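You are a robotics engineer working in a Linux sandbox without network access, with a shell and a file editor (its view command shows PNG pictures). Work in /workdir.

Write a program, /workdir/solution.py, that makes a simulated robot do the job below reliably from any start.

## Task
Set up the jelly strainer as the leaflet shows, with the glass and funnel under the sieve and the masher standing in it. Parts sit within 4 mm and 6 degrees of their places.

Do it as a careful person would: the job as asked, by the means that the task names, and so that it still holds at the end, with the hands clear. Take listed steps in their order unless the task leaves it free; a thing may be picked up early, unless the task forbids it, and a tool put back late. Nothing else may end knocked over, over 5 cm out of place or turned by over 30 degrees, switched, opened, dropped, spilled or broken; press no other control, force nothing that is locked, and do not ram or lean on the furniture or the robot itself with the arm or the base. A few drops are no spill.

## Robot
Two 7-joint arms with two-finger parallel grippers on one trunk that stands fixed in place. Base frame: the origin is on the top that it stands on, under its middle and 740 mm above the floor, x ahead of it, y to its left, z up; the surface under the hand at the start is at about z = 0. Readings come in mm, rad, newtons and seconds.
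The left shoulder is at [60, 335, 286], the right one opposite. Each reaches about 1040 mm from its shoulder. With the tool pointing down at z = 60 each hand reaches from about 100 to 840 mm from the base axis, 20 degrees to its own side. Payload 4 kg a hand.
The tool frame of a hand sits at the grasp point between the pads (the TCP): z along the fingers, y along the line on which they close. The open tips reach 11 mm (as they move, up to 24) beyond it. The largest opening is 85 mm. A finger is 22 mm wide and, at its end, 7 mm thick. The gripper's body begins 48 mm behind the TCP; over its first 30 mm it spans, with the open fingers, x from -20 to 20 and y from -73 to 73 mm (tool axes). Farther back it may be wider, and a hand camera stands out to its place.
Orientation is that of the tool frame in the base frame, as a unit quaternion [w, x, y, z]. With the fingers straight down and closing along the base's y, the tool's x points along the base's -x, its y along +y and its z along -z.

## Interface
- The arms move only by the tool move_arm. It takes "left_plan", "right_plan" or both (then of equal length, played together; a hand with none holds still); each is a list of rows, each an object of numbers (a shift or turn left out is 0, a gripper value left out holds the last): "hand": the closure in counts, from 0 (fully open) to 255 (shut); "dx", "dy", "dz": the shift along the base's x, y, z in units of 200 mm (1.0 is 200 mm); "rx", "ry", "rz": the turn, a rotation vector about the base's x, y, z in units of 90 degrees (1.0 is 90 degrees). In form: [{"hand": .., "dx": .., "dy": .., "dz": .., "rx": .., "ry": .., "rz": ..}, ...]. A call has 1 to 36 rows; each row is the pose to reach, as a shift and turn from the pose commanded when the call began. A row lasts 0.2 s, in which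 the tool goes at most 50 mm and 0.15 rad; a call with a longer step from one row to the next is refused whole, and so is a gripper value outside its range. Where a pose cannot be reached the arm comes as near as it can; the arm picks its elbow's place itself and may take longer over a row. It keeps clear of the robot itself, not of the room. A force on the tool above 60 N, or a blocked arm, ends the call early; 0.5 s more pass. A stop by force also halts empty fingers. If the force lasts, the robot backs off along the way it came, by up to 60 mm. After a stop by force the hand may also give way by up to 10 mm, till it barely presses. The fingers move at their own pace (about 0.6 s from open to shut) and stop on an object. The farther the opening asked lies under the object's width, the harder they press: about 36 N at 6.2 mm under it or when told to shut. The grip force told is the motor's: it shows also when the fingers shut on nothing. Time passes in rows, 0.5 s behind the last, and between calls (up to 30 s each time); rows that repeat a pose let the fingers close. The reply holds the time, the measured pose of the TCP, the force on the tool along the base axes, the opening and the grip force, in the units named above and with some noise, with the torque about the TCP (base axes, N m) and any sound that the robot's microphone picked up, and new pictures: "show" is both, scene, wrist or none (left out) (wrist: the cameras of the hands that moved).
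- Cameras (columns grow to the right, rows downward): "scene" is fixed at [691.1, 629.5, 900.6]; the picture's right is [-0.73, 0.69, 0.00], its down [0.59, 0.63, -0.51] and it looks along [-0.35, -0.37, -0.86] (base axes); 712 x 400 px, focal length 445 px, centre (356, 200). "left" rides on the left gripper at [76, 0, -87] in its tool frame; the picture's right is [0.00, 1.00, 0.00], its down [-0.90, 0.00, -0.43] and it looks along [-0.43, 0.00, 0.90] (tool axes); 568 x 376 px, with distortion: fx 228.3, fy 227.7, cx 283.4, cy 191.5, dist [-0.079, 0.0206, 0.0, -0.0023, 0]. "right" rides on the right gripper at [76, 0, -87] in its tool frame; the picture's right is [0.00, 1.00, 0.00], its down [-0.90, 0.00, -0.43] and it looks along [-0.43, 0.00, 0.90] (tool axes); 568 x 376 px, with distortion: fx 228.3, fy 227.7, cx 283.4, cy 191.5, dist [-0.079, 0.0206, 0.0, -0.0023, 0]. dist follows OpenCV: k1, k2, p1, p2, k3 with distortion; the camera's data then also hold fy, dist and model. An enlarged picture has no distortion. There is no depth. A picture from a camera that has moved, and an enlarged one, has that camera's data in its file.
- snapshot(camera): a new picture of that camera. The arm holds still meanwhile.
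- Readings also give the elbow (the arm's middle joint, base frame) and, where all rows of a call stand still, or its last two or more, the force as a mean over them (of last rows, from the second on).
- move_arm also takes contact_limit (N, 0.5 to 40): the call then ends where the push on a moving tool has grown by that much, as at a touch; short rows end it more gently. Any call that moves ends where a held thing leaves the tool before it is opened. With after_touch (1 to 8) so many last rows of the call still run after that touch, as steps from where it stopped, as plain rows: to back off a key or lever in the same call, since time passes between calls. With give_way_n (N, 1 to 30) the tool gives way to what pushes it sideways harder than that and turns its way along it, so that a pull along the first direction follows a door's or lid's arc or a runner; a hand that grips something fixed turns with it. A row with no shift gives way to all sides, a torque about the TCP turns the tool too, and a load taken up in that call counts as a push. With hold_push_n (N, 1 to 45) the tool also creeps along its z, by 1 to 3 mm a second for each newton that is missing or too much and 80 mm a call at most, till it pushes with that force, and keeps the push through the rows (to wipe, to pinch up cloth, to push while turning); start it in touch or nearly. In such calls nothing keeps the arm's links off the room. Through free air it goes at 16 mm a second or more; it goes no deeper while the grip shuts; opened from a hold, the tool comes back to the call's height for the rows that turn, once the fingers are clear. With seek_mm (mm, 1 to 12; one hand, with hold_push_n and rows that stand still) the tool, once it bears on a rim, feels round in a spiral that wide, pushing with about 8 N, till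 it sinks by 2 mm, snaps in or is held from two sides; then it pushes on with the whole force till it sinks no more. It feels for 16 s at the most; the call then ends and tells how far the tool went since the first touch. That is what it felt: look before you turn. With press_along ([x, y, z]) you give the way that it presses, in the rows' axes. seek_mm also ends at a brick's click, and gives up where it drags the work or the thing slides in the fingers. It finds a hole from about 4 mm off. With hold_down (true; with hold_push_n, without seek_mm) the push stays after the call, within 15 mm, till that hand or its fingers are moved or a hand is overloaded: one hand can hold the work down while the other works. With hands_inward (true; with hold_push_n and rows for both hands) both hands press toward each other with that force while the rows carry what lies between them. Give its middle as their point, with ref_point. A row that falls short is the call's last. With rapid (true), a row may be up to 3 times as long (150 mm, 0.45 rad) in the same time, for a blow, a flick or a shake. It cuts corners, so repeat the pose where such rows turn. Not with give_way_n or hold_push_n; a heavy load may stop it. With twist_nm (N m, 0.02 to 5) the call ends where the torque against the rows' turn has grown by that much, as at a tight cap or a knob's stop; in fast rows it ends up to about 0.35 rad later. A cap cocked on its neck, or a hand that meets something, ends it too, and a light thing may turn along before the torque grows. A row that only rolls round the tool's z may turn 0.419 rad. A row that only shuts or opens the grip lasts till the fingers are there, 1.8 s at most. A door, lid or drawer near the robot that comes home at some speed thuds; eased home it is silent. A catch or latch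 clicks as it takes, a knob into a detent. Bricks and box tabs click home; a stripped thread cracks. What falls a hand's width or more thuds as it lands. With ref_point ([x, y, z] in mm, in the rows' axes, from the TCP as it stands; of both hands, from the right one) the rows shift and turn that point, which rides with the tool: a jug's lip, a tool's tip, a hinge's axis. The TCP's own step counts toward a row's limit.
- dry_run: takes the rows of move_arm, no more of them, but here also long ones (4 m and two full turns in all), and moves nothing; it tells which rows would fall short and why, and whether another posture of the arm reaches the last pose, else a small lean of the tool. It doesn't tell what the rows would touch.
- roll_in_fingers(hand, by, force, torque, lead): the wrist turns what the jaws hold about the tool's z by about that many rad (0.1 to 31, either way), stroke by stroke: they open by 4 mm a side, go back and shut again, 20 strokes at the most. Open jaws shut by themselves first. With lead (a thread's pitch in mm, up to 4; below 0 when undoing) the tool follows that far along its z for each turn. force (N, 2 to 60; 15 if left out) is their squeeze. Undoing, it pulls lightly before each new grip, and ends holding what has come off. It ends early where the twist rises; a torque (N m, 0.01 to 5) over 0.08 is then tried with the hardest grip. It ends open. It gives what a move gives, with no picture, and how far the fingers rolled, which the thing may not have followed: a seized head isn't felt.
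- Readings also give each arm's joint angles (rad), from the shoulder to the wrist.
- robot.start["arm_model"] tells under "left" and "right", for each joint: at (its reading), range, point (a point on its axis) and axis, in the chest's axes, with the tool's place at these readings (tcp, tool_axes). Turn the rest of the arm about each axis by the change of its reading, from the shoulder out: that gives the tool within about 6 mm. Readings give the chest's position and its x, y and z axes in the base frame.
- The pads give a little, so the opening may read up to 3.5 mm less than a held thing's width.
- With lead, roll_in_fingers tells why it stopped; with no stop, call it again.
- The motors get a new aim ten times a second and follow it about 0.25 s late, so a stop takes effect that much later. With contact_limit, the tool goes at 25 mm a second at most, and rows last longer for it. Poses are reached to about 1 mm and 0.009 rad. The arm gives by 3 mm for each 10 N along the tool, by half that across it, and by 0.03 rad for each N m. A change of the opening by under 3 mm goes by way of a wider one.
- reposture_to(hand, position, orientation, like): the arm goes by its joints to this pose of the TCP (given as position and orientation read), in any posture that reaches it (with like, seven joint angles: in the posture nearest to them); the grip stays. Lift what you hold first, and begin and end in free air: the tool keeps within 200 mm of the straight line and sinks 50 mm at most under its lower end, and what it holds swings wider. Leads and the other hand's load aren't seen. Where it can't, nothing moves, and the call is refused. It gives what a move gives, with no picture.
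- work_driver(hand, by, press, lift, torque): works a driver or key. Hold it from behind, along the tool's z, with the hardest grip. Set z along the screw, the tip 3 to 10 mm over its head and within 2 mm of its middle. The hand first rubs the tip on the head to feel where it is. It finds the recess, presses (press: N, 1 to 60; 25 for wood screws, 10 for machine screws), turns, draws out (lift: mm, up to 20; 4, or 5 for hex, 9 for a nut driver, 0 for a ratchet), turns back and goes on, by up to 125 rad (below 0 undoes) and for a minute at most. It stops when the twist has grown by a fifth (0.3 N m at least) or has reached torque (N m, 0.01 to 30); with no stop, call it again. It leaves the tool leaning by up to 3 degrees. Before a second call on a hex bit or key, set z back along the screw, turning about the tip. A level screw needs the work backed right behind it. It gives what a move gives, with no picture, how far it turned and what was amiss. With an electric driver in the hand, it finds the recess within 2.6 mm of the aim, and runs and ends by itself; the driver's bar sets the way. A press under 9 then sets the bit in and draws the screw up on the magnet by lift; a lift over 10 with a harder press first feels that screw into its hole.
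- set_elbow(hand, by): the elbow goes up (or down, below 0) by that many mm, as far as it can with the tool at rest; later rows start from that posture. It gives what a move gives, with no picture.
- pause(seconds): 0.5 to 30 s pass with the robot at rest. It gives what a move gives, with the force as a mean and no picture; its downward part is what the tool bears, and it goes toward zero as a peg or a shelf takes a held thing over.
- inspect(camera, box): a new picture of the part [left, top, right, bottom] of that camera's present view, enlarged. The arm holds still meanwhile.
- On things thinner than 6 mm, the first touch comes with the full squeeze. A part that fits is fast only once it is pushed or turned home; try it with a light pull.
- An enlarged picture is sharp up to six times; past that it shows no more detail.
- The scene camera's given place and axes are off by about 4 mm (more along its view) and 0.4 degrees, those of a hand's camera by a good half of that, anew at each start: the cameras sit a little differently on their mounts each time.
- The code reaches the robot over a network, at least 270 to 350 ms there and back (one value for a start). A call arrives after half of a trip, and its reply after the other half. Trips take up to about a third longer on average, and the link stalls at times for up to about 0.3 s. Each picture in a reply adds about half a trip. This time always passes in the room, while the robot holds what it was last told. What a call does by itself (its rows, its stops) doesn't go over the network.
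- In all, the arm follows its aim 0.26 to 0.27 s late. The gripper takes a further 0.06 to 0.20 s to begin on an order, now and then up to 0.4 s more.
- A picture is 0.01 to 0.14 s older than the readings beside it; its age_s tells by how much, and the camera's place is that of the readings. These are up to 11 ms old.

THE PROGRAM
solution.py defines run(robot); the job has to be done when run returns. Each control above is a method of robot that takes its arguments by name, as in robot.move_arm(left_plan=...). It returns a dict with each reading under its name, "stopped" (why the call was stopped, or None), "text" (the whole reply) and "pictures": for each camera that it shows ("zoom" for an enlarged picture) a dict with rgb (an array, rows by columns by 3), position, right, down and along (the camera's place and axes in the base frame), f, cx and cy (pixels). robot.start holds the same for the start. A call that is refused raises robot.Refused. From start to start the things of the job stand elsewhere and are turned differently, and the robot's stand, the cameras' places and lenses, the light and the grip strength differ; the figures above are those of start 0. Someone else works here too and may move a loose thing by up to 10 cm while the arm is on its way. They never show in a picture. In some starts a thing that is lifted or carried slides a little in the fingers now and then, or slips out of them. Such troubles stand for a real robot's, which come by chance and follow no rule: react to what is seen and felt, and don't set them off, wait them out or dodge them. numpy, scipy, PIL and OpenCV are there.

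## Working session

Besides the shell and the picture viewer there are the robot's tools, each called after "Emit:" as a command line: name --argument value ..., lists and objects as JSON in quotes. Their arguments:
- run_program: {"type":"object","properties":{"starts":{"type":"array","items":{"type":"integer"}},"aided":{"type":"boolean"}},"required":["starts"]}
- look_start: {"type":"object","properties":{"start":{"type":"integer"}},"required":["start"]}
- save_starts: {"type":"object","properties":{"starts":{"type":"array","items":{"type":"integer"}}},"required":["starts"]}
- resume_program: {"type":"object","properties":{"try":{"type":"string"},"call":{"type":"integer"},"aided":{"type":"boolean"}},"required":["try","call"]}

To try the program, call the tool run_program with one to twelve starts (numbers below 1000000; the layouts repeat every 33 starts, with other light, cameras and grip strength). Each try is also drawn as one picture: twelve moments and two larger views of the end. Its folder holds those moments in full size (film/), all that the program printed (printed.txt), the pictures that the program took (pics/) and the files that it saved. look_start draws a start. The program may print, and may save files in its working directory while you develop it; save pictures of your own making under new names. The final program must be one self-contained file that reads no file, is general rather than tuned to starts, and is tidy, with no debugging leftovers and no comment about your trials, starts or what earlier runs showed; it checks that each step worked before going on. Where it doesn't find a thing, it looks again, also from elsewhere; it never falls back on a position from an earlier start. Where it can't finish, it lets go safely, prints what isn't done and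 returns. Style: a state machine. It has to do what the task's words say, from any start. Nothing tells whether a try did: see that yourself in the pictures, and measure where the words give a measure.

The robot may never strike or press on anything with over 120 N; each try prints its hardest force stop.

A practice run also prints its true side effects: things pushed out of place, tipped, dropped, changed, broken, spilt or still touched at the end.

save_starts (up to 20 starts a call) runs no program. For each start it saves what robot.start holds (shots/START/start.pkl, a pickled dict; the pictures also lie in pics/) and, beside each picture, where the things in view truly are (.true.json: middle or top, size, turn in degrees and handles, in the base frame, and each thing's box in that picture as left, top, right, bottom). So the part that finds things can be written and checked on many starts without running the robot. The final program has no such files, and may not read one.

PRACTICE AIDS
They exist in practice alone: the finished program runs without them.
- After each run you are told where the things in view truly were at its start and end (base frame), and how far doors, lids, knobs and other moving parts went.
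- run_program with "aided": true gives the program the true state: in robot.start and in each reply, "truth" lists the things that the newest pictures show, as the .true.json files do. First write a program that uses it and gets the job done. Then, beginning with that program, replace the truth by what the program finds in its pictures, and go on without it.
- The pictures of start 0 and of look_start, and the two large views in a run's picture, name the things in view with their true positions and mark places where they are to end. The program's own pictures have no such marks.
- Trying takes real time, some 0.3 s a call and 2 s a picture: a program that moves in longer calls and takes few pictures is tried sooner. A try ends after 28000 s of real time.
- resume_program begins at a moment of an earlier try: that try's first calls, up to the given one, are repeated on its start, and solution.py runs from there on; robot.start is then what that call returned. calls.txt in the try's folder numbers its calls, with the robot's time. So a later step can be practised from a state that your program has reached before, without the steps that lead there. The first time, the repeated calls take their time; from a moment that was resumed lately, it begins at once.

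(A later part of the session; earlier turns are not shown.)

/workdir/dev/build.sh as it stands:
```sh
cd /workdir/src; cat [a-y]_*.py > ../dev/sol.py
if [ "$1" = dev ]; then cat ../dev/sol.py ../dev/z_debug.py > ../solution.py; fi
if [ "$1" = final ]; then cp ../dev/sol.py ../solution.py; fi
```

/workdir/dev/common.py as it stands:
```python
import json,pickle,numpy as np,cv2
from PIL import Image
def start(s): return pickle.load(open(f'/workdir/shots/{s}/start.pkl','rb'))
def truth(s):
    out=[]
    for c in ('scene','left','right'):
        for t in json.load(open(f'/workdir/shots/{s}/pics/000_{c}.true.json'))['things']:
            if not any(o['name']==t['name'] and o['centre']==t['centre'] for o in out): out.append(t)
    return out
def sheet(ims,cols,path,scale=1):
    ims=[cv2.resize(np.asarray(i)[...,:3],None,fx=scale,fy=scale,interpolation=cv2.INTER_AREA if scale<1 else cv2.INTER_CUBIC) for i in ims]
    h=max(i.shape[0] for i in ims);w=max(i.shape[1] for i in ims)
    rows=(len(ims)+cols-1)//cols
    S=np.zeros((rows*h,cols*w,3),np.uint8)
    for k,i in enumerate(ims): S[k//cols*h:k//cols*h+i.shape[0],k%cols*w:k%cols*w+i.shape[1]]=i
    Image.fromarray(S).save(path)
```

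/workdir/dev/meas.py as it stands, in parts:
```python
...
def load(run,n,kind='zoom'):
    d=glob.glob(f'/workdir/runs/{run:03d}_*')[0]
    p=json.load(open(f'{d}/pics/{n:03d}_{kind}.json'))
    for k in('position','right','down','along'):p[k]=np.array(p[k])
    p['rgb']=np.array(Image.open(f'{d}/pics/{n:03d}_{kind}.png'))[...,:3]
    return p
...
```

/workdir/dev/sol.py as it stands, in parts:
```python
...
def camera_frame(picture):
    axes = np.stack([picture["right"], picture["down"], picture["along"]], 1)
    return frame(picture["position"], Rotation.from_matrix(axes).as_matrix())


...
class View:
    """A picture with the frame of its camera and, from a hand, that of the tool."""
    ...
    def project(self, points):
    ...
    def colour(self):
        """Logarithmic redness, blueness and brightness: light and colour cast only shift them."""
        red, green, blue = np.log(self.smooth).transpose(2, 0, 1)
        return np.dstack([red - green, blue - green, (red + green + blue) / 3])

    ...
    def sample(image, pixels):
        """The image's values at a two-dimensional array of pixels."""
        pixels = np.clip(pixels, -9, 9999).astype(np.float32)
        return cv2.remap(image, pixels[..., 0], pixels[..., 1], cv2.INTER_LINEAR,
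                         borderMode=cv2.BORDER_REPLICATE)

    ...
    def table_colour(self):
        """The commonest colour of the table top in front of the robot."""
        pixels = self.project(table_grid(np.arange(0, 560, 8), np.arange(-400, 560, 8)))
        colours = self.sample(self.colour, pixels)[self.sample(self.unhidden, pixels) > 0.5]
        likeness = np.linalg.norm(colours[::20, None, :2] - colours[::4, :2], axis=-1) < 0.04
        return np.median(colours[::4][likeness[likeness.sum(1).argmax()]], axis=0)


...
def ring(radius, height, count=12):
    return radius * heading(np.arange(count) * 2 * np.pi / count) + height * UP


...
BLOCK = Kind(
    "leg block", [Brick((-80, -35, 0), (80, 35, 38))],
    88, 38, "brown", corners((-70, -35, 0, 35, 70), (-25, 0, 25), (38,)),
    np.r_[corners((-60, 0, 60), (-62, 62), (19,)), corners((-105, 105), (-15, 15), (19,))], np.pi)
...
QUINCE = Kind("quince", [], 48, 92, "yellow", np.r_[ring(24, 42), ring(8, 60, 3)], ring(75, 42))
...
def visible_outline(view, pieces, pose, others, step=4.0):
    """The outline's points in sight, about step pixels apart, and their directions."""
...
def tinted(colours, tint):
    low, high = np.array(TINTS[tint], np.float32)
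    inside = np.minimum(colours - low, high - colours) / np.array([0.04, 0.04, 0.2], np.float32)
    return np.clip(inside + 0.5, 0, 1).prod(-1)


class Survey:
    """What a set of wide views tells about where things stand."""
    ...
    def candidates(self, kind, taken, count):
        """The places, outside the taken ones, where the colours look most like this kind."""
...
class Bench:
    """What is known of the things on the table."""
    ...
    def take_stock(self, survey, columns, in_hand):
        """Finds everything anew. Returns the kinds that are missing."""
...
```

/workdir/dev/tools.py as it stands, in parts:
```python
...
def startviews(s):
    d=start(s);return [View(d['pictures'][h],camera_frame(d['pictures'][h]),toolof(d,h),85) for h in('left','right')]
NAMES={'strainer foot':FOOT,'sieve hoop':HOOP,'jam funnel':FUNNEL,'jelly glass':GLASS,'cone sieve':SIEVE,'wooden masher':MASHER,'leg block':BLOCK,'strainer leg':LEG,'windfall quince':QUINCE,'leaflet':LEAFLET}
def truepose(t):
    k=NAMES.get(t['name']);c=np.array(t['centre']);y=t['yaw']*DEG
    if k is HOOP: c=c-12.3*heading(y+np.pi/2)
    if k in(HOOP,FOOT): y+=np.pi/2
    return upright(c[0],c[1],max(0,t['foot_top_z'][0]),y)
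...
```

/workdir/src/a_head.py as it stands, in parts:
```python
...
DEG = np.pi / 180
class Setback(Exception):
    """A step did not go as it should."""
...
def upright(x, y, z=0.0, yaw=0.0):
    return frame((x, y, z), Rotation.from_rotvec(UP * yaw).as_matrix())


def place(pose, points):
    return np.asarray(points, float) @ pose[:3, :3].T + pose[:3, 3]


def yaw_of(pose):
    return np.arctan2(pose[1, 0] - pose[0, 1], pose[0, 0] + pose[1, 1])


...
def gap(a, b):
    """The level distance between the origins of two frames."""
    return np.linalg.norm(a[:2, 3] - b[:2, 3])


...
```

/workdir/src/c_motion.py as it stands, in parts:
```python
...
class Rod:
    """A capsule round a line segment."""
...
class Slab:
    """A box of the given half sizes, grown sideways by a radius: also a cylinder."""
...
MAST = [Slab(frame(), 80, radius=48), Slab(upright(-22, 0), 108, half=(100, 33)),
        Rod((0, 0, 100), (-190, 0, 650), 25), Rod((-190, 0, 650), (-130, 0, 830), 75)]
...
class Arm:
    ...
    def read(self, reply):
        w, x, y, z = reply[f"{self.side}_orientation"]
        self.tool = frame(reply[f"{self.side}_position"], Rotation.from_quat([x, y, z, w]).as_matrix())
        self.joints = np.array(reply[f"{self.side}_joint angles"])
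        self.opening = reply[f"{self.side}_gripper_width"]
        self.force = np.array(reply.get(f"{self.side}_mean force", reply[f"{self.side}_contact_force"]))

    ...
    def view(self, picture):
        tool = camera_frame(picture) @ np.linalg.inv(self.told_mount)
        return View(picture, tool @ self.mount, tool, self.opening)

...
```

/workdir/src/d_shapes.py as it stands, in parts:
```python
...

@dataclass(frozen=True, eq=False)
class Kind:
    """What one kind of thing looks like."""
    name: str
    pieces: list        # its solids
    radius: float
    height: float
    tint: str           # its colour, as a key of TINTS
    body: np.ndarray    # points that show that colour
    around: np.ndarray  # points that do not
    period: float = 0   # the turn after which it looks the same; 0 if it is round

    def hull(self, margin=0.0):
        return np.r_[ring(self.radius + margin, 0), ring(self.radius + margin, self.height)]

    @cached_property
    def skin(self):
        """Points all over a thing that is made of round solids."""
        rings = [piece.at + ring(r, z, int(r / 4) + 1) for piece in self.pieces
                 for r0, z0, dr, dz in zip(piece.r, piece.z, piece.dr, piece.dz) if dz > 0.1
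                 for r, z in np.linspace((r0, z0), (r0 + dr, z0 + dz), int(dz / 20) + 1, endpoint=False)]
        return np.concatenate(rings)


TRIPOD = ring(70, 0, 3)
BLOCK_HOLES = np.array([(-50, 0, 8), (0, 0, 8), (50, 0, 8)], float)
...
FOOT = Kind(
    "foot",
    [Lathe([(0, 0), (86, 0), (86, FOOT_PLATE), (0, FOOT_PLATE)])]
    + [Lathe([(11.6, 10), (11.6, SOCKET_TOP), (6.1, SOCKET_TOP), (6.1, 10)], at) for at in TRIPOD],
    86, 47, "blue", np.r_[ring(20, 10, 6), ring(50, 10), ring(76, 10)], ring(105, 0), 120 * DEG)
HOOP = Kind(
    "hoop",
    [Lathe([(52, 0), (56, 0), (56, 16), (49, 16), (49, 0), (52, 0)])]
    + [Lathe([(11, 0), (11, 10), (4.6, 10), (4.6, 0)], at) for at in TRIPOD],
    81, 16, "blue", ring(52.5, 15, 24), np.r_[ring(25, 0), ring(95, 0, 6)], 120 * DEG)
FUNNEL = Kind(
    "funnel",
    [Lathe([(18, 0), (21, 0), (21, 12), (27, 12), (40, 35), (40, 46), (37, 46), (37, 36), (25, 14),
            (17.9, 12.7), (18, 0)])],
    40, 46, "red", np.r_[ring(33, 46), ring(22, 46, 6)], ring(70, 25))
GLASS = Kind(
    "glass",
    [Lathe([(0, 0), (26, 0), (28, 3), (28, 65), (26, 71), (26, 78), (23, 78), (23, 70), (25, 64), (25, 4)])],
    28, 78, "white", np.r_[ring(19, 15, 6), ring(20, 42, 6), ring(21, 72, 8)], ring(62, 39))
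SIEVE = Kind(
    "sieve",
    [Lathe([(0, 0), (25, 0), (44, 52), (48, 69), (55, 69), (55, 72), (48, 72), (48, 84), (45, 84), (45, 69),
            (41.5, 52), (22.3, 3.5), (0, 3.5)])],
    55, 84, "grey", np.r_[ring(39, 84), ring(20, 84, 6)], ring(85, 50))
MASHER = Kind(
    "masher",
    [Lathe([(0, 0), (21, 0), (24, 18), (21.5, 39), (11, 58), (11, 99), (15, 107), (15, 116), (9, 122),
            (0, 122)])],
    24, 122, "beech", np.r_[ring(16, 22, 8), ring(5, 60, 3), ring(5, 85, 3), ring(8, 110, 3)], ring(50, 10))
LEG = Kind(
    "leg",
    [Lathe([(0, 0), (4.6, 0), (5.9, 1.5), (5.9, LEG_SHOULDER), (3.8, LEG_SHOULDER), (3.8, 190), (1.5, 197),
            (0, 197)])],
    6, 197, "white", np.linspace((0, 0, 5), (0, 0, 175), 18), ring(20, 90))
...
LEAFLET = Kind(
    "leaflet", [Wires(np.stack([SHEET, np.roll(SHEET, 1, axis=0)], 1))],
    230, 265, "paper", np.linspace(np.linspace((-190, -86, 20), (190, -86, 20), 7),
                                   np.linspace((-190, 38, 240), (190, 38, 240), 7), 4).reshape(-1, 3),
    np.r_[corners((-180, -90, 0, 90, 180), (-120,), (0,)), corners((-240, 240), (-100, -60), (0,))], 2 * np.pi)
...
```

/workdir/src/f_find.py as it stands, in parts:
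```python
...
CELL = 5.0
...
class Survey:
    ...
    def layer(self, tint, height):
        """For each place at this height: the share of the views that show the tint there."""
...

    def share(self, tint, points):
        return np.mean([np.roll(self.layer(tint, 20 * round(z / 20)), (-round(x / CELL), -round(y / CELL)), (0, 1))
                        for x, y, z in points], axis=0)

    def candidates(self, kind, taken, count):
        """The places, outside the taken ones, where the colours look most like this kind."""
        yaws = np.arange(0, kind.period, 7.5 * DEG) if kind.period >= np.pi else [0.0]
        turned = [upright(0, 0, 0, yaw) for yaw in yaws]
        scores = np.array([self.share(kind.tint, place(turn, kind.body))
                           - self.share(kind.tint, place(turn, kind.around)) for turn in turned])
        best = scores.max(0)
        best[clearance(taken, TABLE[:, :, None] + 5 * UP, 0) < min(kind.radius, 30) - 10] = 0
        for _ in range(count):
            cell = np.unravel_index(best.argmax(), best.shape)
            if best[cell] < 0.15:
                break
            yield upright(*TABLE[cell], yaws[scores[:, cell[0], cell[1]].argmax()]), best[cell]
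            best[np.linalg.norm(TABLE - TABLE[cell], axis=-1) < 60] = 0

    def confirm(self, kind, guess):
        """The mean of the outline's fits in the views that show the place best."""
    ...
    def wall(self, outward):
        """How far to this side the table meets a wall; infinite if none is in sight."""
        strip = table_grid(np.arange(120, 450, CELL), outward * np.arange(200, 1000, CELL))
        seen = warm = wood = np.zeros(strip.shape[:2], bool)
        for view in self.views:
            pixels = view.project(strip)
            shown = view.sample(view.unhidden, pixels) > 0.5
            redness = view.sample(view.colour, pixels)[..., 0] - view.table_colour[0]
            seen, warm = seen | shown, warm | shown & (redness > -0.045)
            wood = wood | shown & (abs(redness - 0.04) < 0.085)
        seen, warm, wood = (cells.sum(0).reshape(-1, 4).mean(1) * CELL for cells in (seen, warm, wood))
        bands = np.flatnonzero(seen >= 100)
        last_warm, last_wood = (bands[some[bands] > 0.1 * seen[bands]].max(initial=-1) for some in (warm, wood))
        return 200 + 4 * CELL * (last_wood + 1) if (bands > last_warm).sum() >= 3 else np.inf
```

```bash
cd /workdir; cut -c1-190 runs/010_start7/log.txt | grep -v "move [lr]" ; grep "move" runs/010_start7/log.txt | sed -n 7,22p | cut -c1-170; ls runs
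```

```text
[0 0] SURVEY glass cpu 1
[12 25]   stock {'foot': (243, 58, 1), 'hoop': (186, -147, -30), 'funnel': (228, 334, 0), 'leg block': (-142, -453, 38), 'sieve': (270, -303, 0), 'glass': (314, 200, 0), 'masher': (407, -83,
[12 25] CALIBRATE glass cpu 6
[15 38]   fit 0 foot m0.78 n260 [240.51  59.76   0.  ] d [-2.81  2.02  0.  ] [ 0.    0.   -0.03] lean 0.0
[18 46]   fit 1 foot m0.72 n227 [242.55  58.29   0.  ] d [ 2.04 -1.47  0.  ] [0.   0.   0.03] lean 0.0
[21 50]   fit 2 foot m0.78 n239 [242.88  58.68   0.  ] d [0.32 0.39 0.  ] [0. 0. 0.] lean 0.0
[21 50]   fit 3 foot m0.90 n260 [240.33  59.83   1.17] d [-2.55  1.15  1.17] [ 0.2  -0.19  0.  ] lean 0.3
[21 50]   fit 4 foot m0.85 n225 [242.76  58.23   0.99] d [-0.12 -0.46  0.99] [-0.11  0.09  0.01] lean 0.1
[21 50]   fit 5 foot m0.87 n237 [243.04  58.69   0.84] d [0.17 0.01 0.84] [-0.16 -0.    0.03] lean 0.2
[21 50]   calib [-0.71  1.4   1.35] [ 0.12 -0.   -0.36] [241.49  59.     0.  ] miss 0.09
[25 64]   fit 6 foot m0.73 n260 [242.19  60.86   0.  ] d [0.7  1.86 0.  ] [ 0.    0.   -0.33] lean 0.0
[28 72]   fit 7 foot m0.58 n212 [240.94  59.02   0.  ] d [-1.25 -1.84  0.  ] [ 0.    0.   -0.01] lean 0.0
[31 78]   fit 8 foot m0.53 n233 [242.51  59.8    0.  ] d [1.57 0.78 0.  ] [ 0.    0.   -0.11] lean 0.0
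[31 78]   fit 9 foot m0.88 n260 [242.72  60.83  -1.57] d [ 0.21  1.02 -1.57] [-0.02 -0.18  0.13] lean 0.2
[31 78]   fit 10 foot m0.86 n216 [240.65  59.22  -1.89] d [-1.86 -0.59 -1.89] [0.23 0.03 0.14] lean 0.2
[31 78]   fit 11 foot m0.84 n232 [242.52  59.4   -2.05] d [ 0.01 -0.4  -2.05] [-0.08 -0.07  0.1 ] lean 0.1
[31 78]   calib [-1.33  0.93 -2.15] [ 0.27  0.11 -0.08] [241.49  60.07   0.  ] miss 0.14
[31 78] APPROACH glass cpu 7
[35 85]   fit 12 glass m0.15 n229 [318.   206.26   0.  ] d [3.57 6.25 0.  ] [0. 0. 0.] lean 0.0
[35 85] SETBACK the glass is not where it was
[35 85] RECOVER glass cpu 8
[38 91] SURVEY glass cpu 8
[50 115]   stock {'foot': (243, 59, 1), 'hoop': (188, -148, -29), 'funnel': (228, 334, 0), 'leg block': (-147, 108, -18), 'sieve': (272, -303, 0), 'glass': (302, 254, 0), 'masher': (409, -83
[50 115] CALIBRATE glass cpu 14
[50 115] APPROACH glass cpu 14
[51 125] SETBACK the right arm has no clear way
[51 125] RECOVER glass cpu 15
[54 129] SURVEY glass cpu 15
[66 147]   stock {'foot': (243, 59, 1), 'hoop': (189, -149, -29), 'funnel': (229, 333, 0), 'leg block': (-155, 104, -17), 'sieve': (272, -302, 0), 'glass': (301, 254, 0), 'masher': (408, -82
[66 147] CALIBRATE glass cpu 21
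[66 147] APPROACH glass cpu 21
[67 156] SETBACK the right arm has no clear way
[67 156] RECOVER glass cpu 22
[70 161] SURVEY glass cpu 22
[82 179]   stock {'foot': (243, 60, 1), 'hoop': (187, -147, -29), 'funnel': (229, 334, 0), 'leg block': (-162, -500, 27), 'sieve': (272, -303, 0), 'glass': (302, 254, 0), 'masher': (408, -82
[82 179] CALIBRATE glass cpu 29
[82 179] APPROACH glass cpu 29
[83 189] SETBACK the right arm has no clear way
[83 189] FINISH glass cpu 30
[13 37]     move l 29  [210.5, 56.4, 209.9] F [-0.6, 0.6, 0.2] w 85.4 0.0 q [ 0.77  0.18 -0.26  2.01 -0.03  1.    2.13]  
[16 45]     move l 26  [247.6, 61.3, 135.9] F [0.1, 0.6, -0.1] w 85.4 0.1 q [ 1.1   0.28  0.1   2.19  0.08  0.63 -1.08]  
[19 48]     move l 4  [248.0, 60.5, 135.5] F [0.4, 0.0, -0.6] w 85.4 0.0 q [ 1.18  0.3   0.18  2.17  0.05  0.66 -1.4 ]  
[22 56]     move l 16  [247.7, 461.4, 401.1] F [-0.4, -0.3, -0.5] w 85.4 0.0 q [ 1.06 -0.6   0.81  1.76  0.44  1.8  -0.84]  
[23 62]     move r 29  [206.3, 57.1, 206.5] F [-0.5, 0.1, 1.0] w 85.3 0.0 q [ 0.71  0.45 -0.62  1.72  0.2   1.08  1.76]  
[26 70]     move r 26  [247.6, 61.3, 133.9] F [-0.2, 0.5, -0.4] w 85.3 0.1 q [ 1.25  0.48  0.1   1.85  0.04  0.78 -1.19]  
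[29 76]     move r 14  [238.9, 64.2, 132.9] F [0.4, 0.4, -0.1] w 85.3 0.1 q [ 0.79  0.51 -0.44  1.88  0.24  0.74  0.4 ]  
[32 81]     move l 6  [137.4, 545.6, 399.2] F [-1.4, 0.3, -0.3] w 85.4 0.2 q [ 0.61 -0.7   0.79  1.76  0.5   1.88 -1.01]  
[33 84]     move r 12  [313.1, 201.2, 121.8] F [-0.4, 0.2, 1.1] w 85.3 0.1 q [ 0.8   0.93 -0.71  1.2   0.6   1.21  1.64]  
[36 87]     move r 2  [313.3, 201.0, 122.0] F [0.0, -0.2, 0.2] w 85.3 0.1 q [ 0.8   0.93 -0.71  1.2   0.6   1.21  1.63]  
[37 89]     move r 6  [313.5, 200.0, 201.7] F [-0.3, 0.3, 0.0] w 85.3 0.0 q [ 0.81  0.85 -0.74  1.08  0.55  1.38  1.68]  
[38 91]     move r 2  [313.3, 199.9, 201.0] F [0.2, 0.9, -0.4] w 85.3 0.0 q [ 0.81  0.85 -0.74  1.08  0.55  1.38  1.68]  
[39 98]     move r 32  [449.6, -279.0, 400.8] F [-0.5, 0.2, -0.9] w 85.3 0.0 q [-0.18 -0.12 -0.32  1.75  0.02  1.07 -0.14]  
[41 101]     move r 7  [289.9, -129.9, 380.6] F [-1.0, -0.6, -0.3] w 85.3 0.0 q [ 0.05 -0.   -0.65  1.62 -0.    1.52 -0.7 ]  
[43 104]     move r 6  [289.2, -331.8, 397.5] F [0.5, 0.1, 0.1] w 85.3 0.1 q [-0.27 -0.2  -0.19  1.74 -0.04  1.6   0.09]  
[45 108]     move l 13  [449.3, 281.1, 400.6] F [0.3, -0.2, 0.1] w 85.4 0.1 q [ 1.21 -0.22  0.81  1.78  0.35  1.13 -0.46]  
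003_start10
004_start7
005_start10
006_start7
007_start0
007_start2
007_start3
008_start3
010_start7
```

View /workdir/runs/010_start7/film.png

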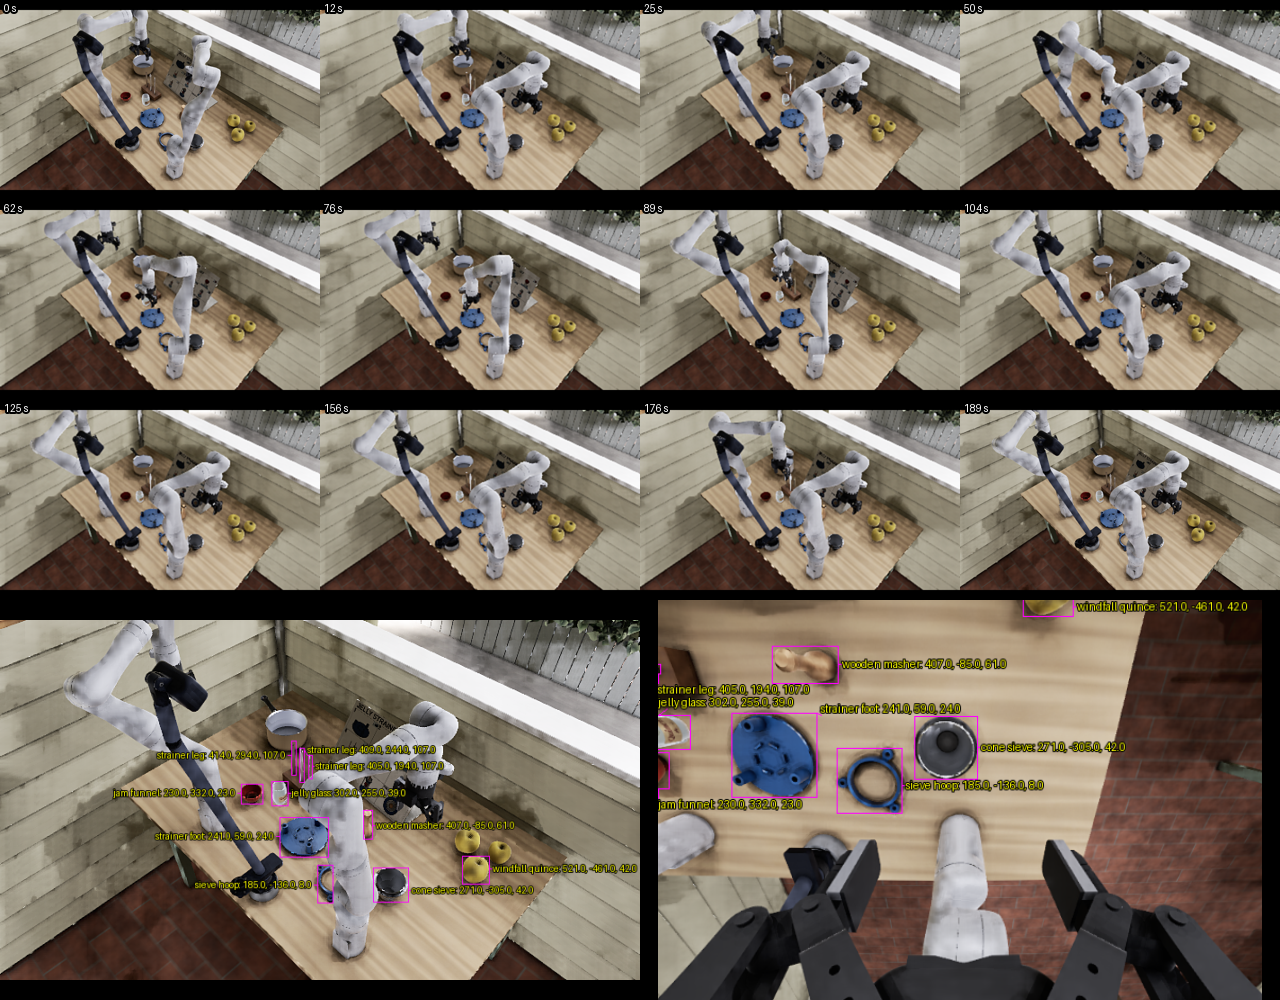

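```bash
cd /workdir/dev; cat >> tools.py <<'E'
def rundir(run,s=None): return sorted(glob.glob(f'/workdir/runs/{run:03d}_start{"*" if s is None else s}'))[0]
def data(run,s=None): return pickle.load(open(rundir(run,s)+'/fits.pkl','rb'))
def deser(ps):
    import sol
    out=[]
    for n,d in ps:
        o=object.__new__(getattr(sol,n));o.__dict__.update(d);out.append(o)
    return out
def fitpic(f,sc=1,guess=False):
    v=View(*f['view']);im=cv2.resize(v.picture['rgb'],None,fx=sc,fy=sc,interpolation=cv2.INTER_CUBIC)
    for pose,col in ([(f['guess'],(255,0,255))] if guess else [])+[(f['pose'],(0,255,0))]:
        for u in v.project(visible_outline(v,deser(f['pieces']),pose,[(deser(p),w) for p,w in f['others']])[0]): cv2.circle(im,tuple(int(round((a+.5)*sc-.5)) for a in u),1,col,-1)
    return im
def layout(s):
    T={}
    for q in sorted(int(x.split('/')[-1]) for x in glob.glob('/workdir/shots/*')):
        if q%33==s%33:
            for t in truth(q):
                k=NAMES.get(t['name'])
                if k and not any(gap(truepose(t),p)<10 for p in T.get(k,[])): T.setdefault(k,[]).append(truepose(t))
    return T
E
cat > show.py <<'E'
from tools import *
import sys
run,s=int(sys.argv[1]),int(sys.argv[2]);F=data(run,s)['fits'];ns=[int(a) for a in sys.argv[3:]]
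ims=[]
for n in ns:
    im=fitpic(F[n],1.5 if len(ns)<=2 else 1);cv2.putText(im,f"{n} {F[n]['name']} {F[n]['match']:.2f}",(5,20),0,.6,(255,255,0),2);ims.append(im)
sheet(ims,min(3,len(ims)) if len(ims)!=4 else 2,'/workdir/v/a.png',1 if len(ns)<=6 else .8)
E
cat > h1.py <<'E'
from tools import *
V=[View(*v) for v in data(10)['surveys'][0]];T=layout(7);S=Survey(V)
for v in V:
    px=v.project(place(T[BLOCK][0],BLOCK.body))[None];ok=v.sample(v.unhidden,px)[0]>.5
    if ok.any():print(np.median(v.sample(v.colour,px)[0][ok],0)-v.table_colour,v.table_colour)
print([(p[:2,3],round(c,2)) for p,c in S.candidates(BLOCK,[],10)])
C=[];FL=[]
for s in sorted(int(x.split('/')[-1]) for x in glob.glob('/workdir/shots/*')):
    for v in startviews(s):
        px=v.project(place(layout(s)[BLOCK][0],BLOCK.body))[None];ok=v.sample(v.unhidden,px)[0]>.5
        if ok.mean()>.7:C.append(np.median(v.sample(v.colour,px)[0][ok],0)-v.table_colour)
print(np.percentile(C,[0,5,25,50,75,95,100],axis=0))
ims=[V[i].picture['rgb'] for i in(0,2,5)]+[np.dstack([np.uint8(255*tinted(V[i].colour-V[i].table_colour,'brown'))]*3) for i in(0,2,5)]
sheet(ims,3,'../v/a.png',.8)
E
python h1.py
```

```text
[ 0.12  0.02 -0.58] [ 0.14 -0.21  5.11]
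[ 0.17 -0.04 -0.62] [ 0.15 -0.21  4.97]
[ 0.16 -0.03 -0.62] [ 0.15 -0.21  4.93]
[ 0.17 -0.05 -0.72] [ 0.14 -0.2   5.04]
[ 0.18 -0.04 -0.64] [ 0.14 -0.2   5.02]
[ 0.15 -0.02 -0.61] [ 0.14 -0.21  5.05]
[ 0.17 -0.03 -0.84] [ 0.12 -0.19  5.16]
[ 0.15  0.02 -0.69] [ 0.13 -0.19  5.18]
[(array([-150., -465.]), np.float32(0.69)), (array([-140., -205.]), np.float32(0.63)), (array([-145., -125.]), np.float32(0.62)), (array([-140.,  120.]), np.float32(0.61)), (array([ 370., -655.]), np.float32(0.61)), (array([-130.,  190.]), np.float32(0.59)), (array([-170., -825.]), np.float32(0.58)), (array([-155., -530.]), np.float32(0.57)), (array([ 285., -655.]), np.float32(0.57)), (array([415., 240.]), np.float32(0.54))]Traceback (most recent call last):
  File "/workdir/dev/h1.py", line 10, in <module>
    px=v.project(place(layout(s)[BLOCK][0],BLOCK.body))[None];ok=v.sample(v.unhidden,px)[0]>.5
                       ~~~~~~~~~^^^^^^^
KeyError: Kind(name='leg block', pieces=[<sol.Brick object at 0x7f4f02558590>], radius=88, height=38, tint='brown', body=array([[-70., -25.,  38.],
       [-70.,   0.,  38.],
       [-70.,  25.,  38.],
       [-35., -25.,  38.],
       [-35.,   0.,  38.],
       [-35.,  25.,  38.],
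       [  0., -25.,  38.],
       [  0.,   0.,  38.],
       [  0.,  25.,  38.],
       [ 35., -25.,  38.],
       [ 35.,   0.,  38.],
       [ 35.,  25.,  38.],
       [ 70., -25.,  38.],
       [ 70.,   0.,  38.],
       [ 70.,  25.,  38.]]), around=array([[ -60.,  -62.,   19.],
       [ -60.,   62.,   19.],
       [   0.,  -62.,   19.],
       [   0.,   62.,   19.],
       [  60.,  -62.,   19.],
       [  60.,   62.,   19.],
       [-105.,  -15.,   19.],
       [-105.,   15.,   19.],
       [ 105.,  -15.,   19.],
       [ 105.,   15.,   19.]]), period=3.141592653589793)
```

View /workdir/v/a.png

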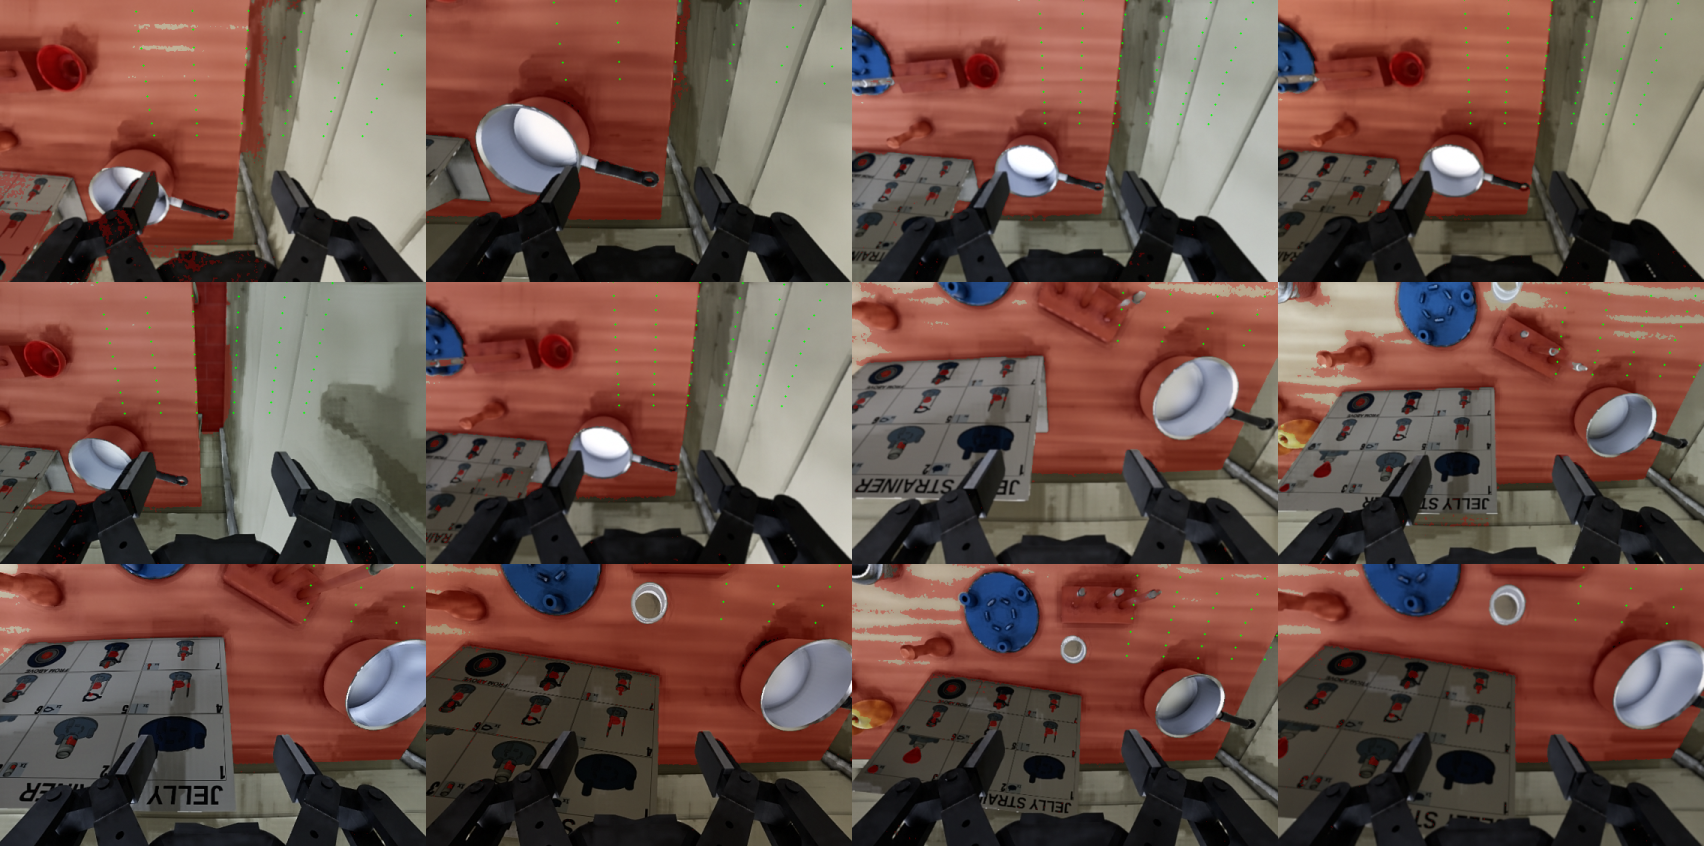

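```bash
cd /workdir && python - <<'E'
p='src/f_find.py';s=open(p).read()
s=s.replace('''    "blue":''','''    "table": ((-0.06, -0.1, -0.7), (0.07, 0.07, 0.5)),
    "blue":''')
s=s.replace('''    def share(self''','''    @cached_property
    def off_table(self):
        """The places outside the hull of the largest stretch of table top."""
        wood = cv2.morphologyEx(np.uint8(self.layer("table", 0) > 0.4), cv2.MORPH_OPEN, np.ones((5, 5), np.uint8))
        stretches = cv2.findContours(wood, cv2.RETR_EXTERNAL, cv2.CHAIN_APPROX_SIMPLE)[0]
        if not stretches:
            raise Setback("the table is not in sight")
        return cv2.fillConvexPoly(0 * wood, cv2.convexHull(max(stretches, key=cv2.contourArea)), 1) == 0

    def share(self''')
s=s.replace("        best = scores.max(0)\n","        best = scores.max(0) * (kind is LEAFLET or ~self.off_table)\n")
s=s.replace("wood = wood | shown & (abs(redness - 0.04) < 0.085)\n","wood = wood | shown & (tinted(colour, \"table\") > 0.5)\n")
s=s.replace("redness = view.sample(view.colour, pixels)[..., 0] - view.table_colour[0]","colour = view.sample(view.colour, pixels) - view.table_colour").replace("(redness > -0.045)","(colour[..., 0] > -0.045)")
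open(p,'w').write(s)
p='src/d_shapes.py';s=open(p).read()
s=s.replace("@dataclass(frozen=True, eq=False)\nclass Kind","@dataclass(frozen=True, eq=False, repr=False)\nclass Kind")
open(p,'w').write(s)
E
sh dev/build.sh; cd dev; cat > h1.py <<'E'
from tools import *
V=[View(*v) for v in data(10)['surveys'][0]];T=layout(7);S=Survey(V)
print([(p[:2,3],round(c,2)) for p,c in S.candidates(BLOCK,[],10)])
for s in range(33):
    T=layout(s);m=[k.name for k in(FOOT,HOOP,FUNNEL,BLOCK,SIEVE,GLASS,MASHER,LEAFLET) if k not in T]
    if m:print(s,'missing',m,[p[:2,3] for p in T.get(LEG,[])])
for s in (3,36,69,102,135,168,4,0,33,21): S2=Survey(startviews(s));print(s,S2.wall(1),S2.wall(-1),end=' | ')
ims=[]
def m(S): return np.dstack([np.uint8(255*S.layer('table',0)),np.uint8(255*S.layer('brown',40)),np.uint8(120*~S.off_table)])
ims.append(m(S))
for s in (0,2,3):
    S=Survey(startviews(s)+[View(p,camera_frame(p),tool,op) for k,h,p,tool,op in pickle.load(open(f'../runs/007_start{s}/views.pkl','rb')) if k=='wide']);ims.append(m(S))
    B=Bench();B.take_stock(S,[Rod((60,y,0),(60,y,99),50) for y in(330,-330)],None)
    print(s,{k.name:(*p[:2,3].round().tolist(),round(yaw_of(p)/DEG)) for k,p in B.poses.items()},len(B.quinces))
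sheet(ims,2,'../v/a.png',1.3)
E
python h1.py
```

```text
[(array([415., 240.]), np.float32(0.54)), (array([-95., 155.]), np.float32(0.52)), (array([ 365., -645.]), np.float32(0.5)), (array([ -85., -210.]), np.float32(0.49)), (array([ -55., -640.]), np.float32(0.48)), (array([ -85., -140.]), np.float32(0.48)), (array([ 290., -645.]), np.float32(0.47)), (array([ -85., -280.]), np.float32(0.41)), (array([-95., 215.]), np.float32(0.41)), (array([ 760., -525.]), np.float32(0.41))]
3 missing ['leg block'] [array([304., -43.]), array([306., -93.]), array([ 309., -143.])]
3 480.0 inf | 36 420.0 inf | 69 420.0 inf | 102 420.0 inf | 135 500.0 880.0 | 168 420.0 inf | 4 inf 760.0 | 0 inf inf | 33 inf inf | 21 660.0 inf | 0 {'foot': (433.0, 182.0, 37), 'hoop': (163.0, 162.0, -15), 'funnel': (668.0, 374.0, 0), 'leg block': (544.0, 426.0, 66), 'sieve': (212.0, -54.0, 0), 'glass': (271.0, 356.0, 0), 'masher': (353.0, 5.0, 0), 'leaflet': (569.0, -114.0, -143)} 3
2 {'foot': (170.0, 111.0, 1), 'hoop': (8.0, -156.0, 17), 'funnel': (-38.0, 258.0, 0), 'leg block': (287.0, 316.0, 76), 'sieve': (263.0, -252.0, 0), 'glass': (6.0, 127.0, 0), 'masher': (334.0, -48.0, 0), 'leaflet': (513.0, 13.0, -89)} 3
3 {'foot': (265.0, -290.0, 6), 'hoop': (195.0, -558.0, 14), 'funnel': (296.0, 57.0, 0), 'leg block': (307.0, -94.0, 93), 'sieve': (439.0, -593.0, 0), 'glass': (61.0, -106.0, 0), 'masher': (259.0, -3.0, 0), 'leaflet': (645.0, -266.0, -96)} 3
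```

```bash
cd /workdir && python - <<'E'
p='src/f_find.py';s=open(p).read()
s=s.replace('''    def off_table(self):
        """The places outside the hull of the largest stretch of table top."""''','''    def inland(self):
        """How far each place lies inside the hull of the largest stretch of table top."""''')
s=s.replace('''        return cv2.fillConvexPoly(0 * wood, cv2.convexHull(max(stretches, key=cv2.contourArea)), 1) == 0
''','''        top = cv2.fillConvexPoly(0 * wood, cv2.convexHull(max(stretches, key=cv2.contourArea)), 1)
        return CELL * cv2.distanceTransform(top, cv2.DIST_L2, 3)
''')
s=s.replace("~self.off_table","self.inland > 0.7 * kind.radius")
open(p,'w').write(s)
E
sh dev/build.sh; cd dev; cat > h2.py <<'E'
from tools import *
import sys
sets=[(s,startviews(s)+[View(p,camera_frame(p),tool,op) for k,h,p,tool,op in pickle.load(open(f'../runs/007_start{s}/views.pkl','rb')) if k=='wide']) for s in (0,2,3)]+[(7,[View(*v) for v in data(10)['surveys'][0]])]
for s,V in sets:
    S=Survey(V);T=layout(s)
    taken=MAST[:1]+[Rod((60,y,0),(60,y,99),50) for y in(330,-330)]
    for k in(FOOT,HOOP,FUNNEL,BLOCK,SIEVE,GLASS,MASHER,LEAFLET):
        t=T[k][0]
        if k in (BLOCK,GLASS,MASHER,LEAFLET,SIEVE):print(s,k.name,[f"{gap(g,t):.0f}>{gap(f.pose,t):.0f} c{c:.2f} m{f.match:.2f}" for g,c in S.candidates(k,taken,6) for f in [S.confirm(k,g)]])
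        taken.append(Slab(t,k.height,radius=k.radius) if k is not BLOCK else Slab(t,38,(80,35)))
E
python - <<'E'
p='tools.py';s=open(p).read()
s=s.replace("    return T\n","    if BLOCK not in T: T[BLOCK]=[upright(306,-93,0,93*DEG)]\n    return T\n");open(p,'w').write(s)
E
python h2.py
```

```text
0 leg block ['8>7 c0.73 m0.59', '56>47 c0.50 m0.34', '53>44 c0.37 m0.24', '353>356 c0.35 m0.19', '60>66 c0.35 m0.27', '971>995 c0.31 m0.36']
0 sieve ['1>2 c0.92 m0.61', '354>346 c0.29 m0.19', '286>278 c0.27 m0.20', '160>171 c0.22 m0.20', '389>395 c0.21 m0.21', '406>414 c0.20 m0.15']
0 glass ['4>4 c0.87 m0.57', '932>929 c0.26 m0.17', '666>664 c0.18 m0.20', '188>192 c0.18 m0.19', '646>644 c0.16 m0.26', '617>606 c0.15 m0.33']
0 masher ['13>0 c0.71 m0.47', '730>738 c0.59 m0.17', '294>291 c0.54 m0.30', '359>350 c0.49 m0.22', '268>265 c0.44 m0.15', '689>682 c0.38 m0.34']
0 leaflet ['433>431 c0.56 m0.20', '52>78 c0.56 m0.48', '192>210 c0.54 m0.25', '477>467 c0.53 m0.23', '12>3 c0.53 m0.71', '424>406 c0.51 m0.27']
2 leg block ['6>1 c0.67 m0.64', '434>446 c0.38 m0.23', '68>65 c0.35 m0.22', '76>69 c0.34 m0.32', '673>659 c0.32 m0.19', '876>885 c0.31 m0.37']
2 sieve ['1>4 c0.81 m0.58', '257>249 c0.35 m0.26', '811>795 c0.28 m0.24', '376>382 c0.25 m0.25', '825>807 c0.24 m0.17', '422>435 c0.24 m0.21']
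2 glass ['1>3 c0.78 m0.60', '596>606 c0.43 m0.16', '618>611 c0.38 m0.27', '690>684 c0.38 m0.24', '328>325 c0.38 m0.07', '465>467 c0.37 m0.19']
2 masher ['14>5 c0.59 m0.53', '419>415 c0.44 m0.16', '294>301 c0.43 m0.29', '153>151 c0.37 m0.24', '236>244 c0.35 m0.27', '341>345 c0.33 m0.24']
2 leaflet ['13>2 c0.70 m0.74', '53>67 c0.61 m0.44', '123>137 c0.55 m0.32', '92>85 c0.53 m0.44', '52>44 c0.49 m0.56', '193>203 c0.46 m0.40']
3 leg block ['2>1 c0.70 m0.74', '60>58 c0.46 m0.20', '199>219 c0.43 m0.33', '64>67 c0.38 m0.20', '206>205 c0.37 m0.31', '251>267 c0.34 m0.24']
3 sieve ['6>2 c0.85 m0.62', '717>714 c0.42 m0.24', '751>769 c0.30 m0.26', '927>929 c0.27 m0.21', '422>426 c0.24 m0.11', '1065>1059 c0.23 m0.19']
3 glass ['13>2 c0.71 m0.60', '530>512 c0.44 m0.18', '479>471 c0.35 m0.23', '575>580 c0.31 m0.20', '532>529 c0.30 m0.24', '291>289 c0.27 m0.22']
3 masher ['262>260 c0.55 m0.26', '330>325 c0.49 m0.20', '727>725 c0.38 m0.21', '554>556 c0.34 m0.19', '662>662 c0.33 m0.27', '581>578 c0.32 m0.31']
3 leaflet ['16>2 c0.55 m0.77', '104>87 c0.52 m0.35', '618>590 c0.50 m0.51', '92>91 c0.50 m0.56', '163>181 c0.48 m0.31', '560>543 c0.48 m0.30']
7 leg block ['6>1 c0.54 m0.72', '845>837 c0.41 m0.35', '65>66 c0.39 m0.29', '56>56 c0.35 m0.25', '81>67 c0.35 m0.37', '180>169 c0.35 m0.28']
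7 sieve ['4>2 c0.77 m0.67', '887>890 c0.52 m0.20', '598>605 c0.35 m0.17', '733>724 c0.31 m0.18', '152>173 c0.31 m0.20', '840>836 c0.26 m0.22']
7 glass ['3>3 c0.74 m0.58', '380>377 c0.52 m0.15', '407>406 c0.41 m0.26', '892>886 c0.31 m0.09', '432>432 c0.30 m0.25', '468>475 c0.29 m0.20']
7 masher ['9>2 c0.67 m0.65', '357>348 c0.58 m0.31', '422>413 c0.56 m0.26', '469>466 c0.44 m0.22', '306>299 c0.41 m0.24', '342>340 c0.39 m0.26']
7 leaflet ['16>2 c0.74 m0.70', '46>1 c0.65 m0.65', '81>85 c0.65 m0.45', '119>146 c0.61 m0.44', '594>621 c0.51 m0.37', '144>152 c0.50 m0.45']
```

```bash
cd /workdir/dev; cat > h3.py <<'E'
from tools import *
ims=[];C=[]
def crop(v,T,lab):
    px=v.project(place(T,MASHER.body))[None];ok=v.sample(v.unhidden,px)[0]>.5
    if ok.mean()<.8:return
    c=np.median(v.sample(v.colour,px)[0][ok],0)-v.table_colour
    r=np.median(v.sample(v.colour,v.project(place(T,ring(70,10)))[None])[0],0)-v.table_colour;C.append(np.r_[c,c-r])
    if lab:
        print(lab,c,r);m=px[0].mean(0)
        a=cv2.getRectSubPix(v.picture['rgb'],(110,110),tuple(map(float,m)));b=cv2.getRectSubPix(np.uint8(255*tinted(v.colour-v.table_colour,'beech')),(110,110),tuple(map(float,m)))
        ims.append(np.vstack([a,np.dstack([b]*3)]))
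for s in (3,0):
    for v in startviews(s)+[View(p,camera_frame(p),tool,op) for k,h,p,tool,op in pickle.load(open(f'../runs/007_start{s}/views.pkl','rb')) if k=='wide']: crop(v,layout(s)[MASHER][0],str(s))
for s in range(33):
    for v in startviews(s):crop(v,layout(s)[MASHER][0],'11' if s==11 else None)
print(np.percentile(C,[0,5,25,50,75,95,100],axis=0))
sheet(ims,8,'../v/a.png',1.5)
E
python h3.py
```

```text
3 [ 0.17 -0.14 -0.51] [ 0.04 -0.03 -0.18]
3 [ 0.03 -0.03  0.05] [ 0.03 -0.02 -0.11]
3 [ 0.1  -0.07 -0.13] [ 0.04 -0.04 -0.19]
0 [ 0.11 -0.07 -0.34] [-0.01  0.    0.02]
0 [ 0.05 -0.03 -0.03] [ 0.01 -0.01 -0.04]
0 [ 0.08 -0.07 -0.11] [ 0.01 -0.01 -0.04]
0 [ 0.13 -0.11 -0.57] [ 0.   -0.   -0.02]
0 [ 0.17 -0.16 -0.62] [ 0.   -0.   -0.03]
11 [ 0.1  -0.09 -0.22] [-0.    0.    0.01]
11 [ 0.12 -0.11 -0.24] [ 0.03 -0.04 -0.11]
[[ 0.01 -0.18 -0.74  0.   -0.19 -0.85]
 [ 0.03 -0.16 -0.69  0.04 -0.18 -0.76]
 [ 0.08 -0.12 -0.5   0.08 -0.13 -0.47]
 [ 0.11 -0.09 -0.29  0.11 -0.08 -0.26]
 [ 0.14 -0.05 -0.1   0.14 -0.06 -0.06]
 [ 0.17 -0.02  0.15  0.18 -0.02  0.07]
 [ 0.18 -0.    0.21  0.2  -0.01  0.16]]
```

View /workdir/v/a.png

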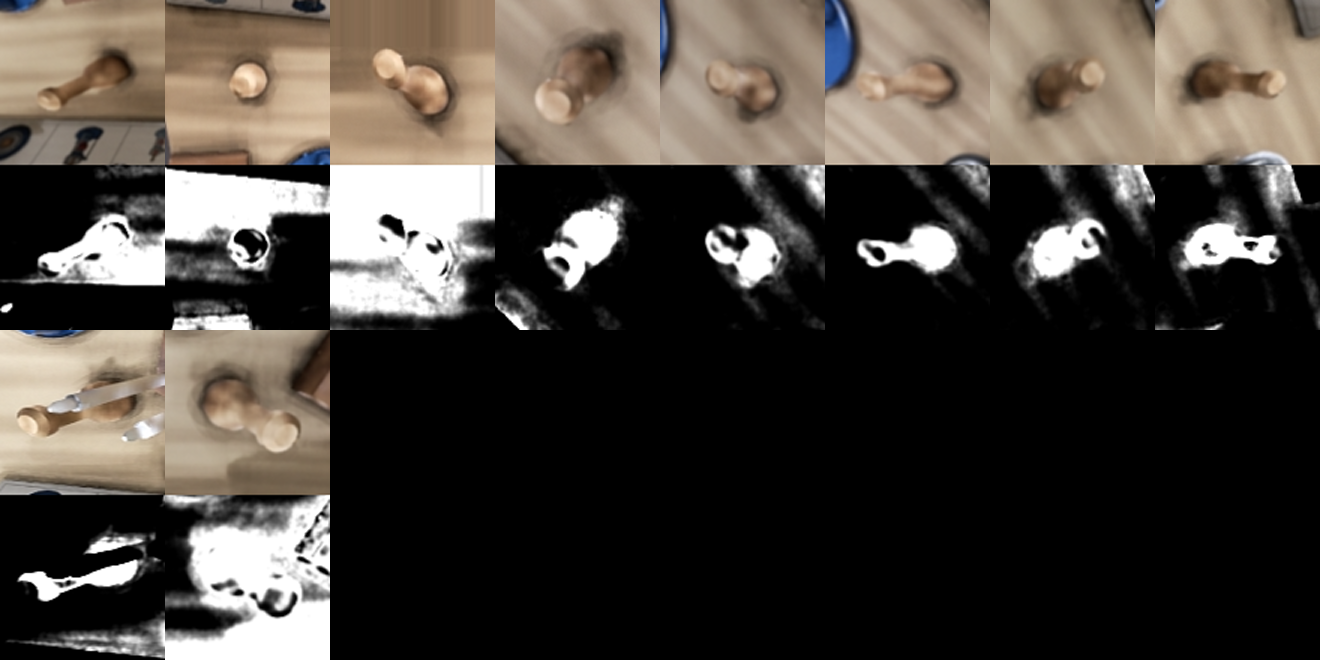

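```bash
cd /workdir/dev; cat > h4.py <<'E'
from tools import *
import sol
sets=[(s,startviews(s)+[View(p,camera_frame(p),tool,op) for k,h,p,tool,op in pickle.load(open(f'../runs/007_start{s}/views.pkl','rb')) if k=='wide']) for s in (0,2,3)]+[(7,[View(*v) for v in data(10)['surveys'][0]])]+[(s,startviews(s)) for s in list(range(33))+[36,69,102,135,168,37,70,46,79]]
orig=sol.tinted;res={}
for s,V in sets:
    S=Survey(V);T=layout(s);t=T[MASHER][0]
    if max(v.sample(v.unhidden,v.project(place(t,MASHER.body))[None]).mean() for v in V)<.9: continue
    taken=MAST[:1]+[Rod((60,y,0),(60,y,99),50) for y in(330,-330)]+[Slab(T[k][0],k.height,radius=k.radius) if k is not BLOCK else Slab(T[k][0],38,(80,35)) for k in(FOOT,HOOP,FUNNEL,BLOCK,SIEVE,GLASS)]+[Slab(p,92,radius=48) for p in T.get(QUINCE,[])]
    S.inland
    for sl,th,w in((0,.03,.04),(0,.06,.04),(.1,.035,.04),(.15,.03,.03),(.15,.035,.05),(.2,.02,.03),(.2,.03,.04)):
        def tn(c,tint): return np.clip((c[...,0]+sl*c[...,2]-th)/w+.5,0,1)*np.clip((-.02-c[...,1])/.04+.5,0,1)*(c[...,0]<.28)*(c[...,1]>-.26)
        sol.tinted=tn;S.layers={}
        c=list(S.candidates(MASHER,taken,10));r=next((i for i,(g,_) in enumerate(c) if gap(g,t)<22),99)
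        res.setdefault((sl,th,w),[]).append(r)
    sol.tinted=orig
for k,v in res.items():print(k,*v)
E
python h4.py
```

```text
(0, 0.03, 0.04) 0 0 99 0 0 0 0 0 1 0 0 0 0 7 0 0 0 0 0 0 0 3 1 0 0 0 0 0 0 0 0 0 0 0 0 0 0 0 0 0 0 0 0
(0, 0.06, 0.04) 0 0 1 0 0 0 0 0 0 0 0 0 0 0 0 0 0 0 0 0 0 0 0 0 1 0 0 0 0 0 1 0 0 0 0 0 0 0 0 0 0 0 0
(0.1, 0.035, 0.04) 0 0 0 0 0 0 0 0 0 0 0 0 0 0 0 0 0 0 0 0 0 0 0 0 0 0 0 0 0 0 0 0 0 0 0 0 0 0 0 0 0 0 0
(0.15, 0.03, 0.03) 0 0 0 0 0 0 0 0 0 0 0 0 0 0 0 0 0 0 0 0 0 0 0 0 0 0 0 0 0 0 0 0 0 0 0 0 0 0 0 0 0 0 0
(0.15, 0.035, 0.05) 0 0 0 0 0 0 0 0 0 0 0 0 0 0 0 0 0 0 0 0 0 0 0 0 0 0 0 0 0 0 0 0 0 0 0 0 0 0 0 0 0 0 0
(0.2, 0.02, 0.03) 0 0 0 0 0 0 0 0 0 0 0 0 0 0 0 0 0 0 0 0 0 0 0 0 0 0 0 0 0 0 0 0 0 0 0 0 0 0 0 0 0 0 0
(0.2, 0.03, 0.04) 0 0 0 0 99 0 0 0 0 0 0 0 0 0 0 0 0 0 99 0 0 0 0 0 0 0 0 0 0 0 0 0 0 0 0 0 0 0 0 0 0 0 0
```

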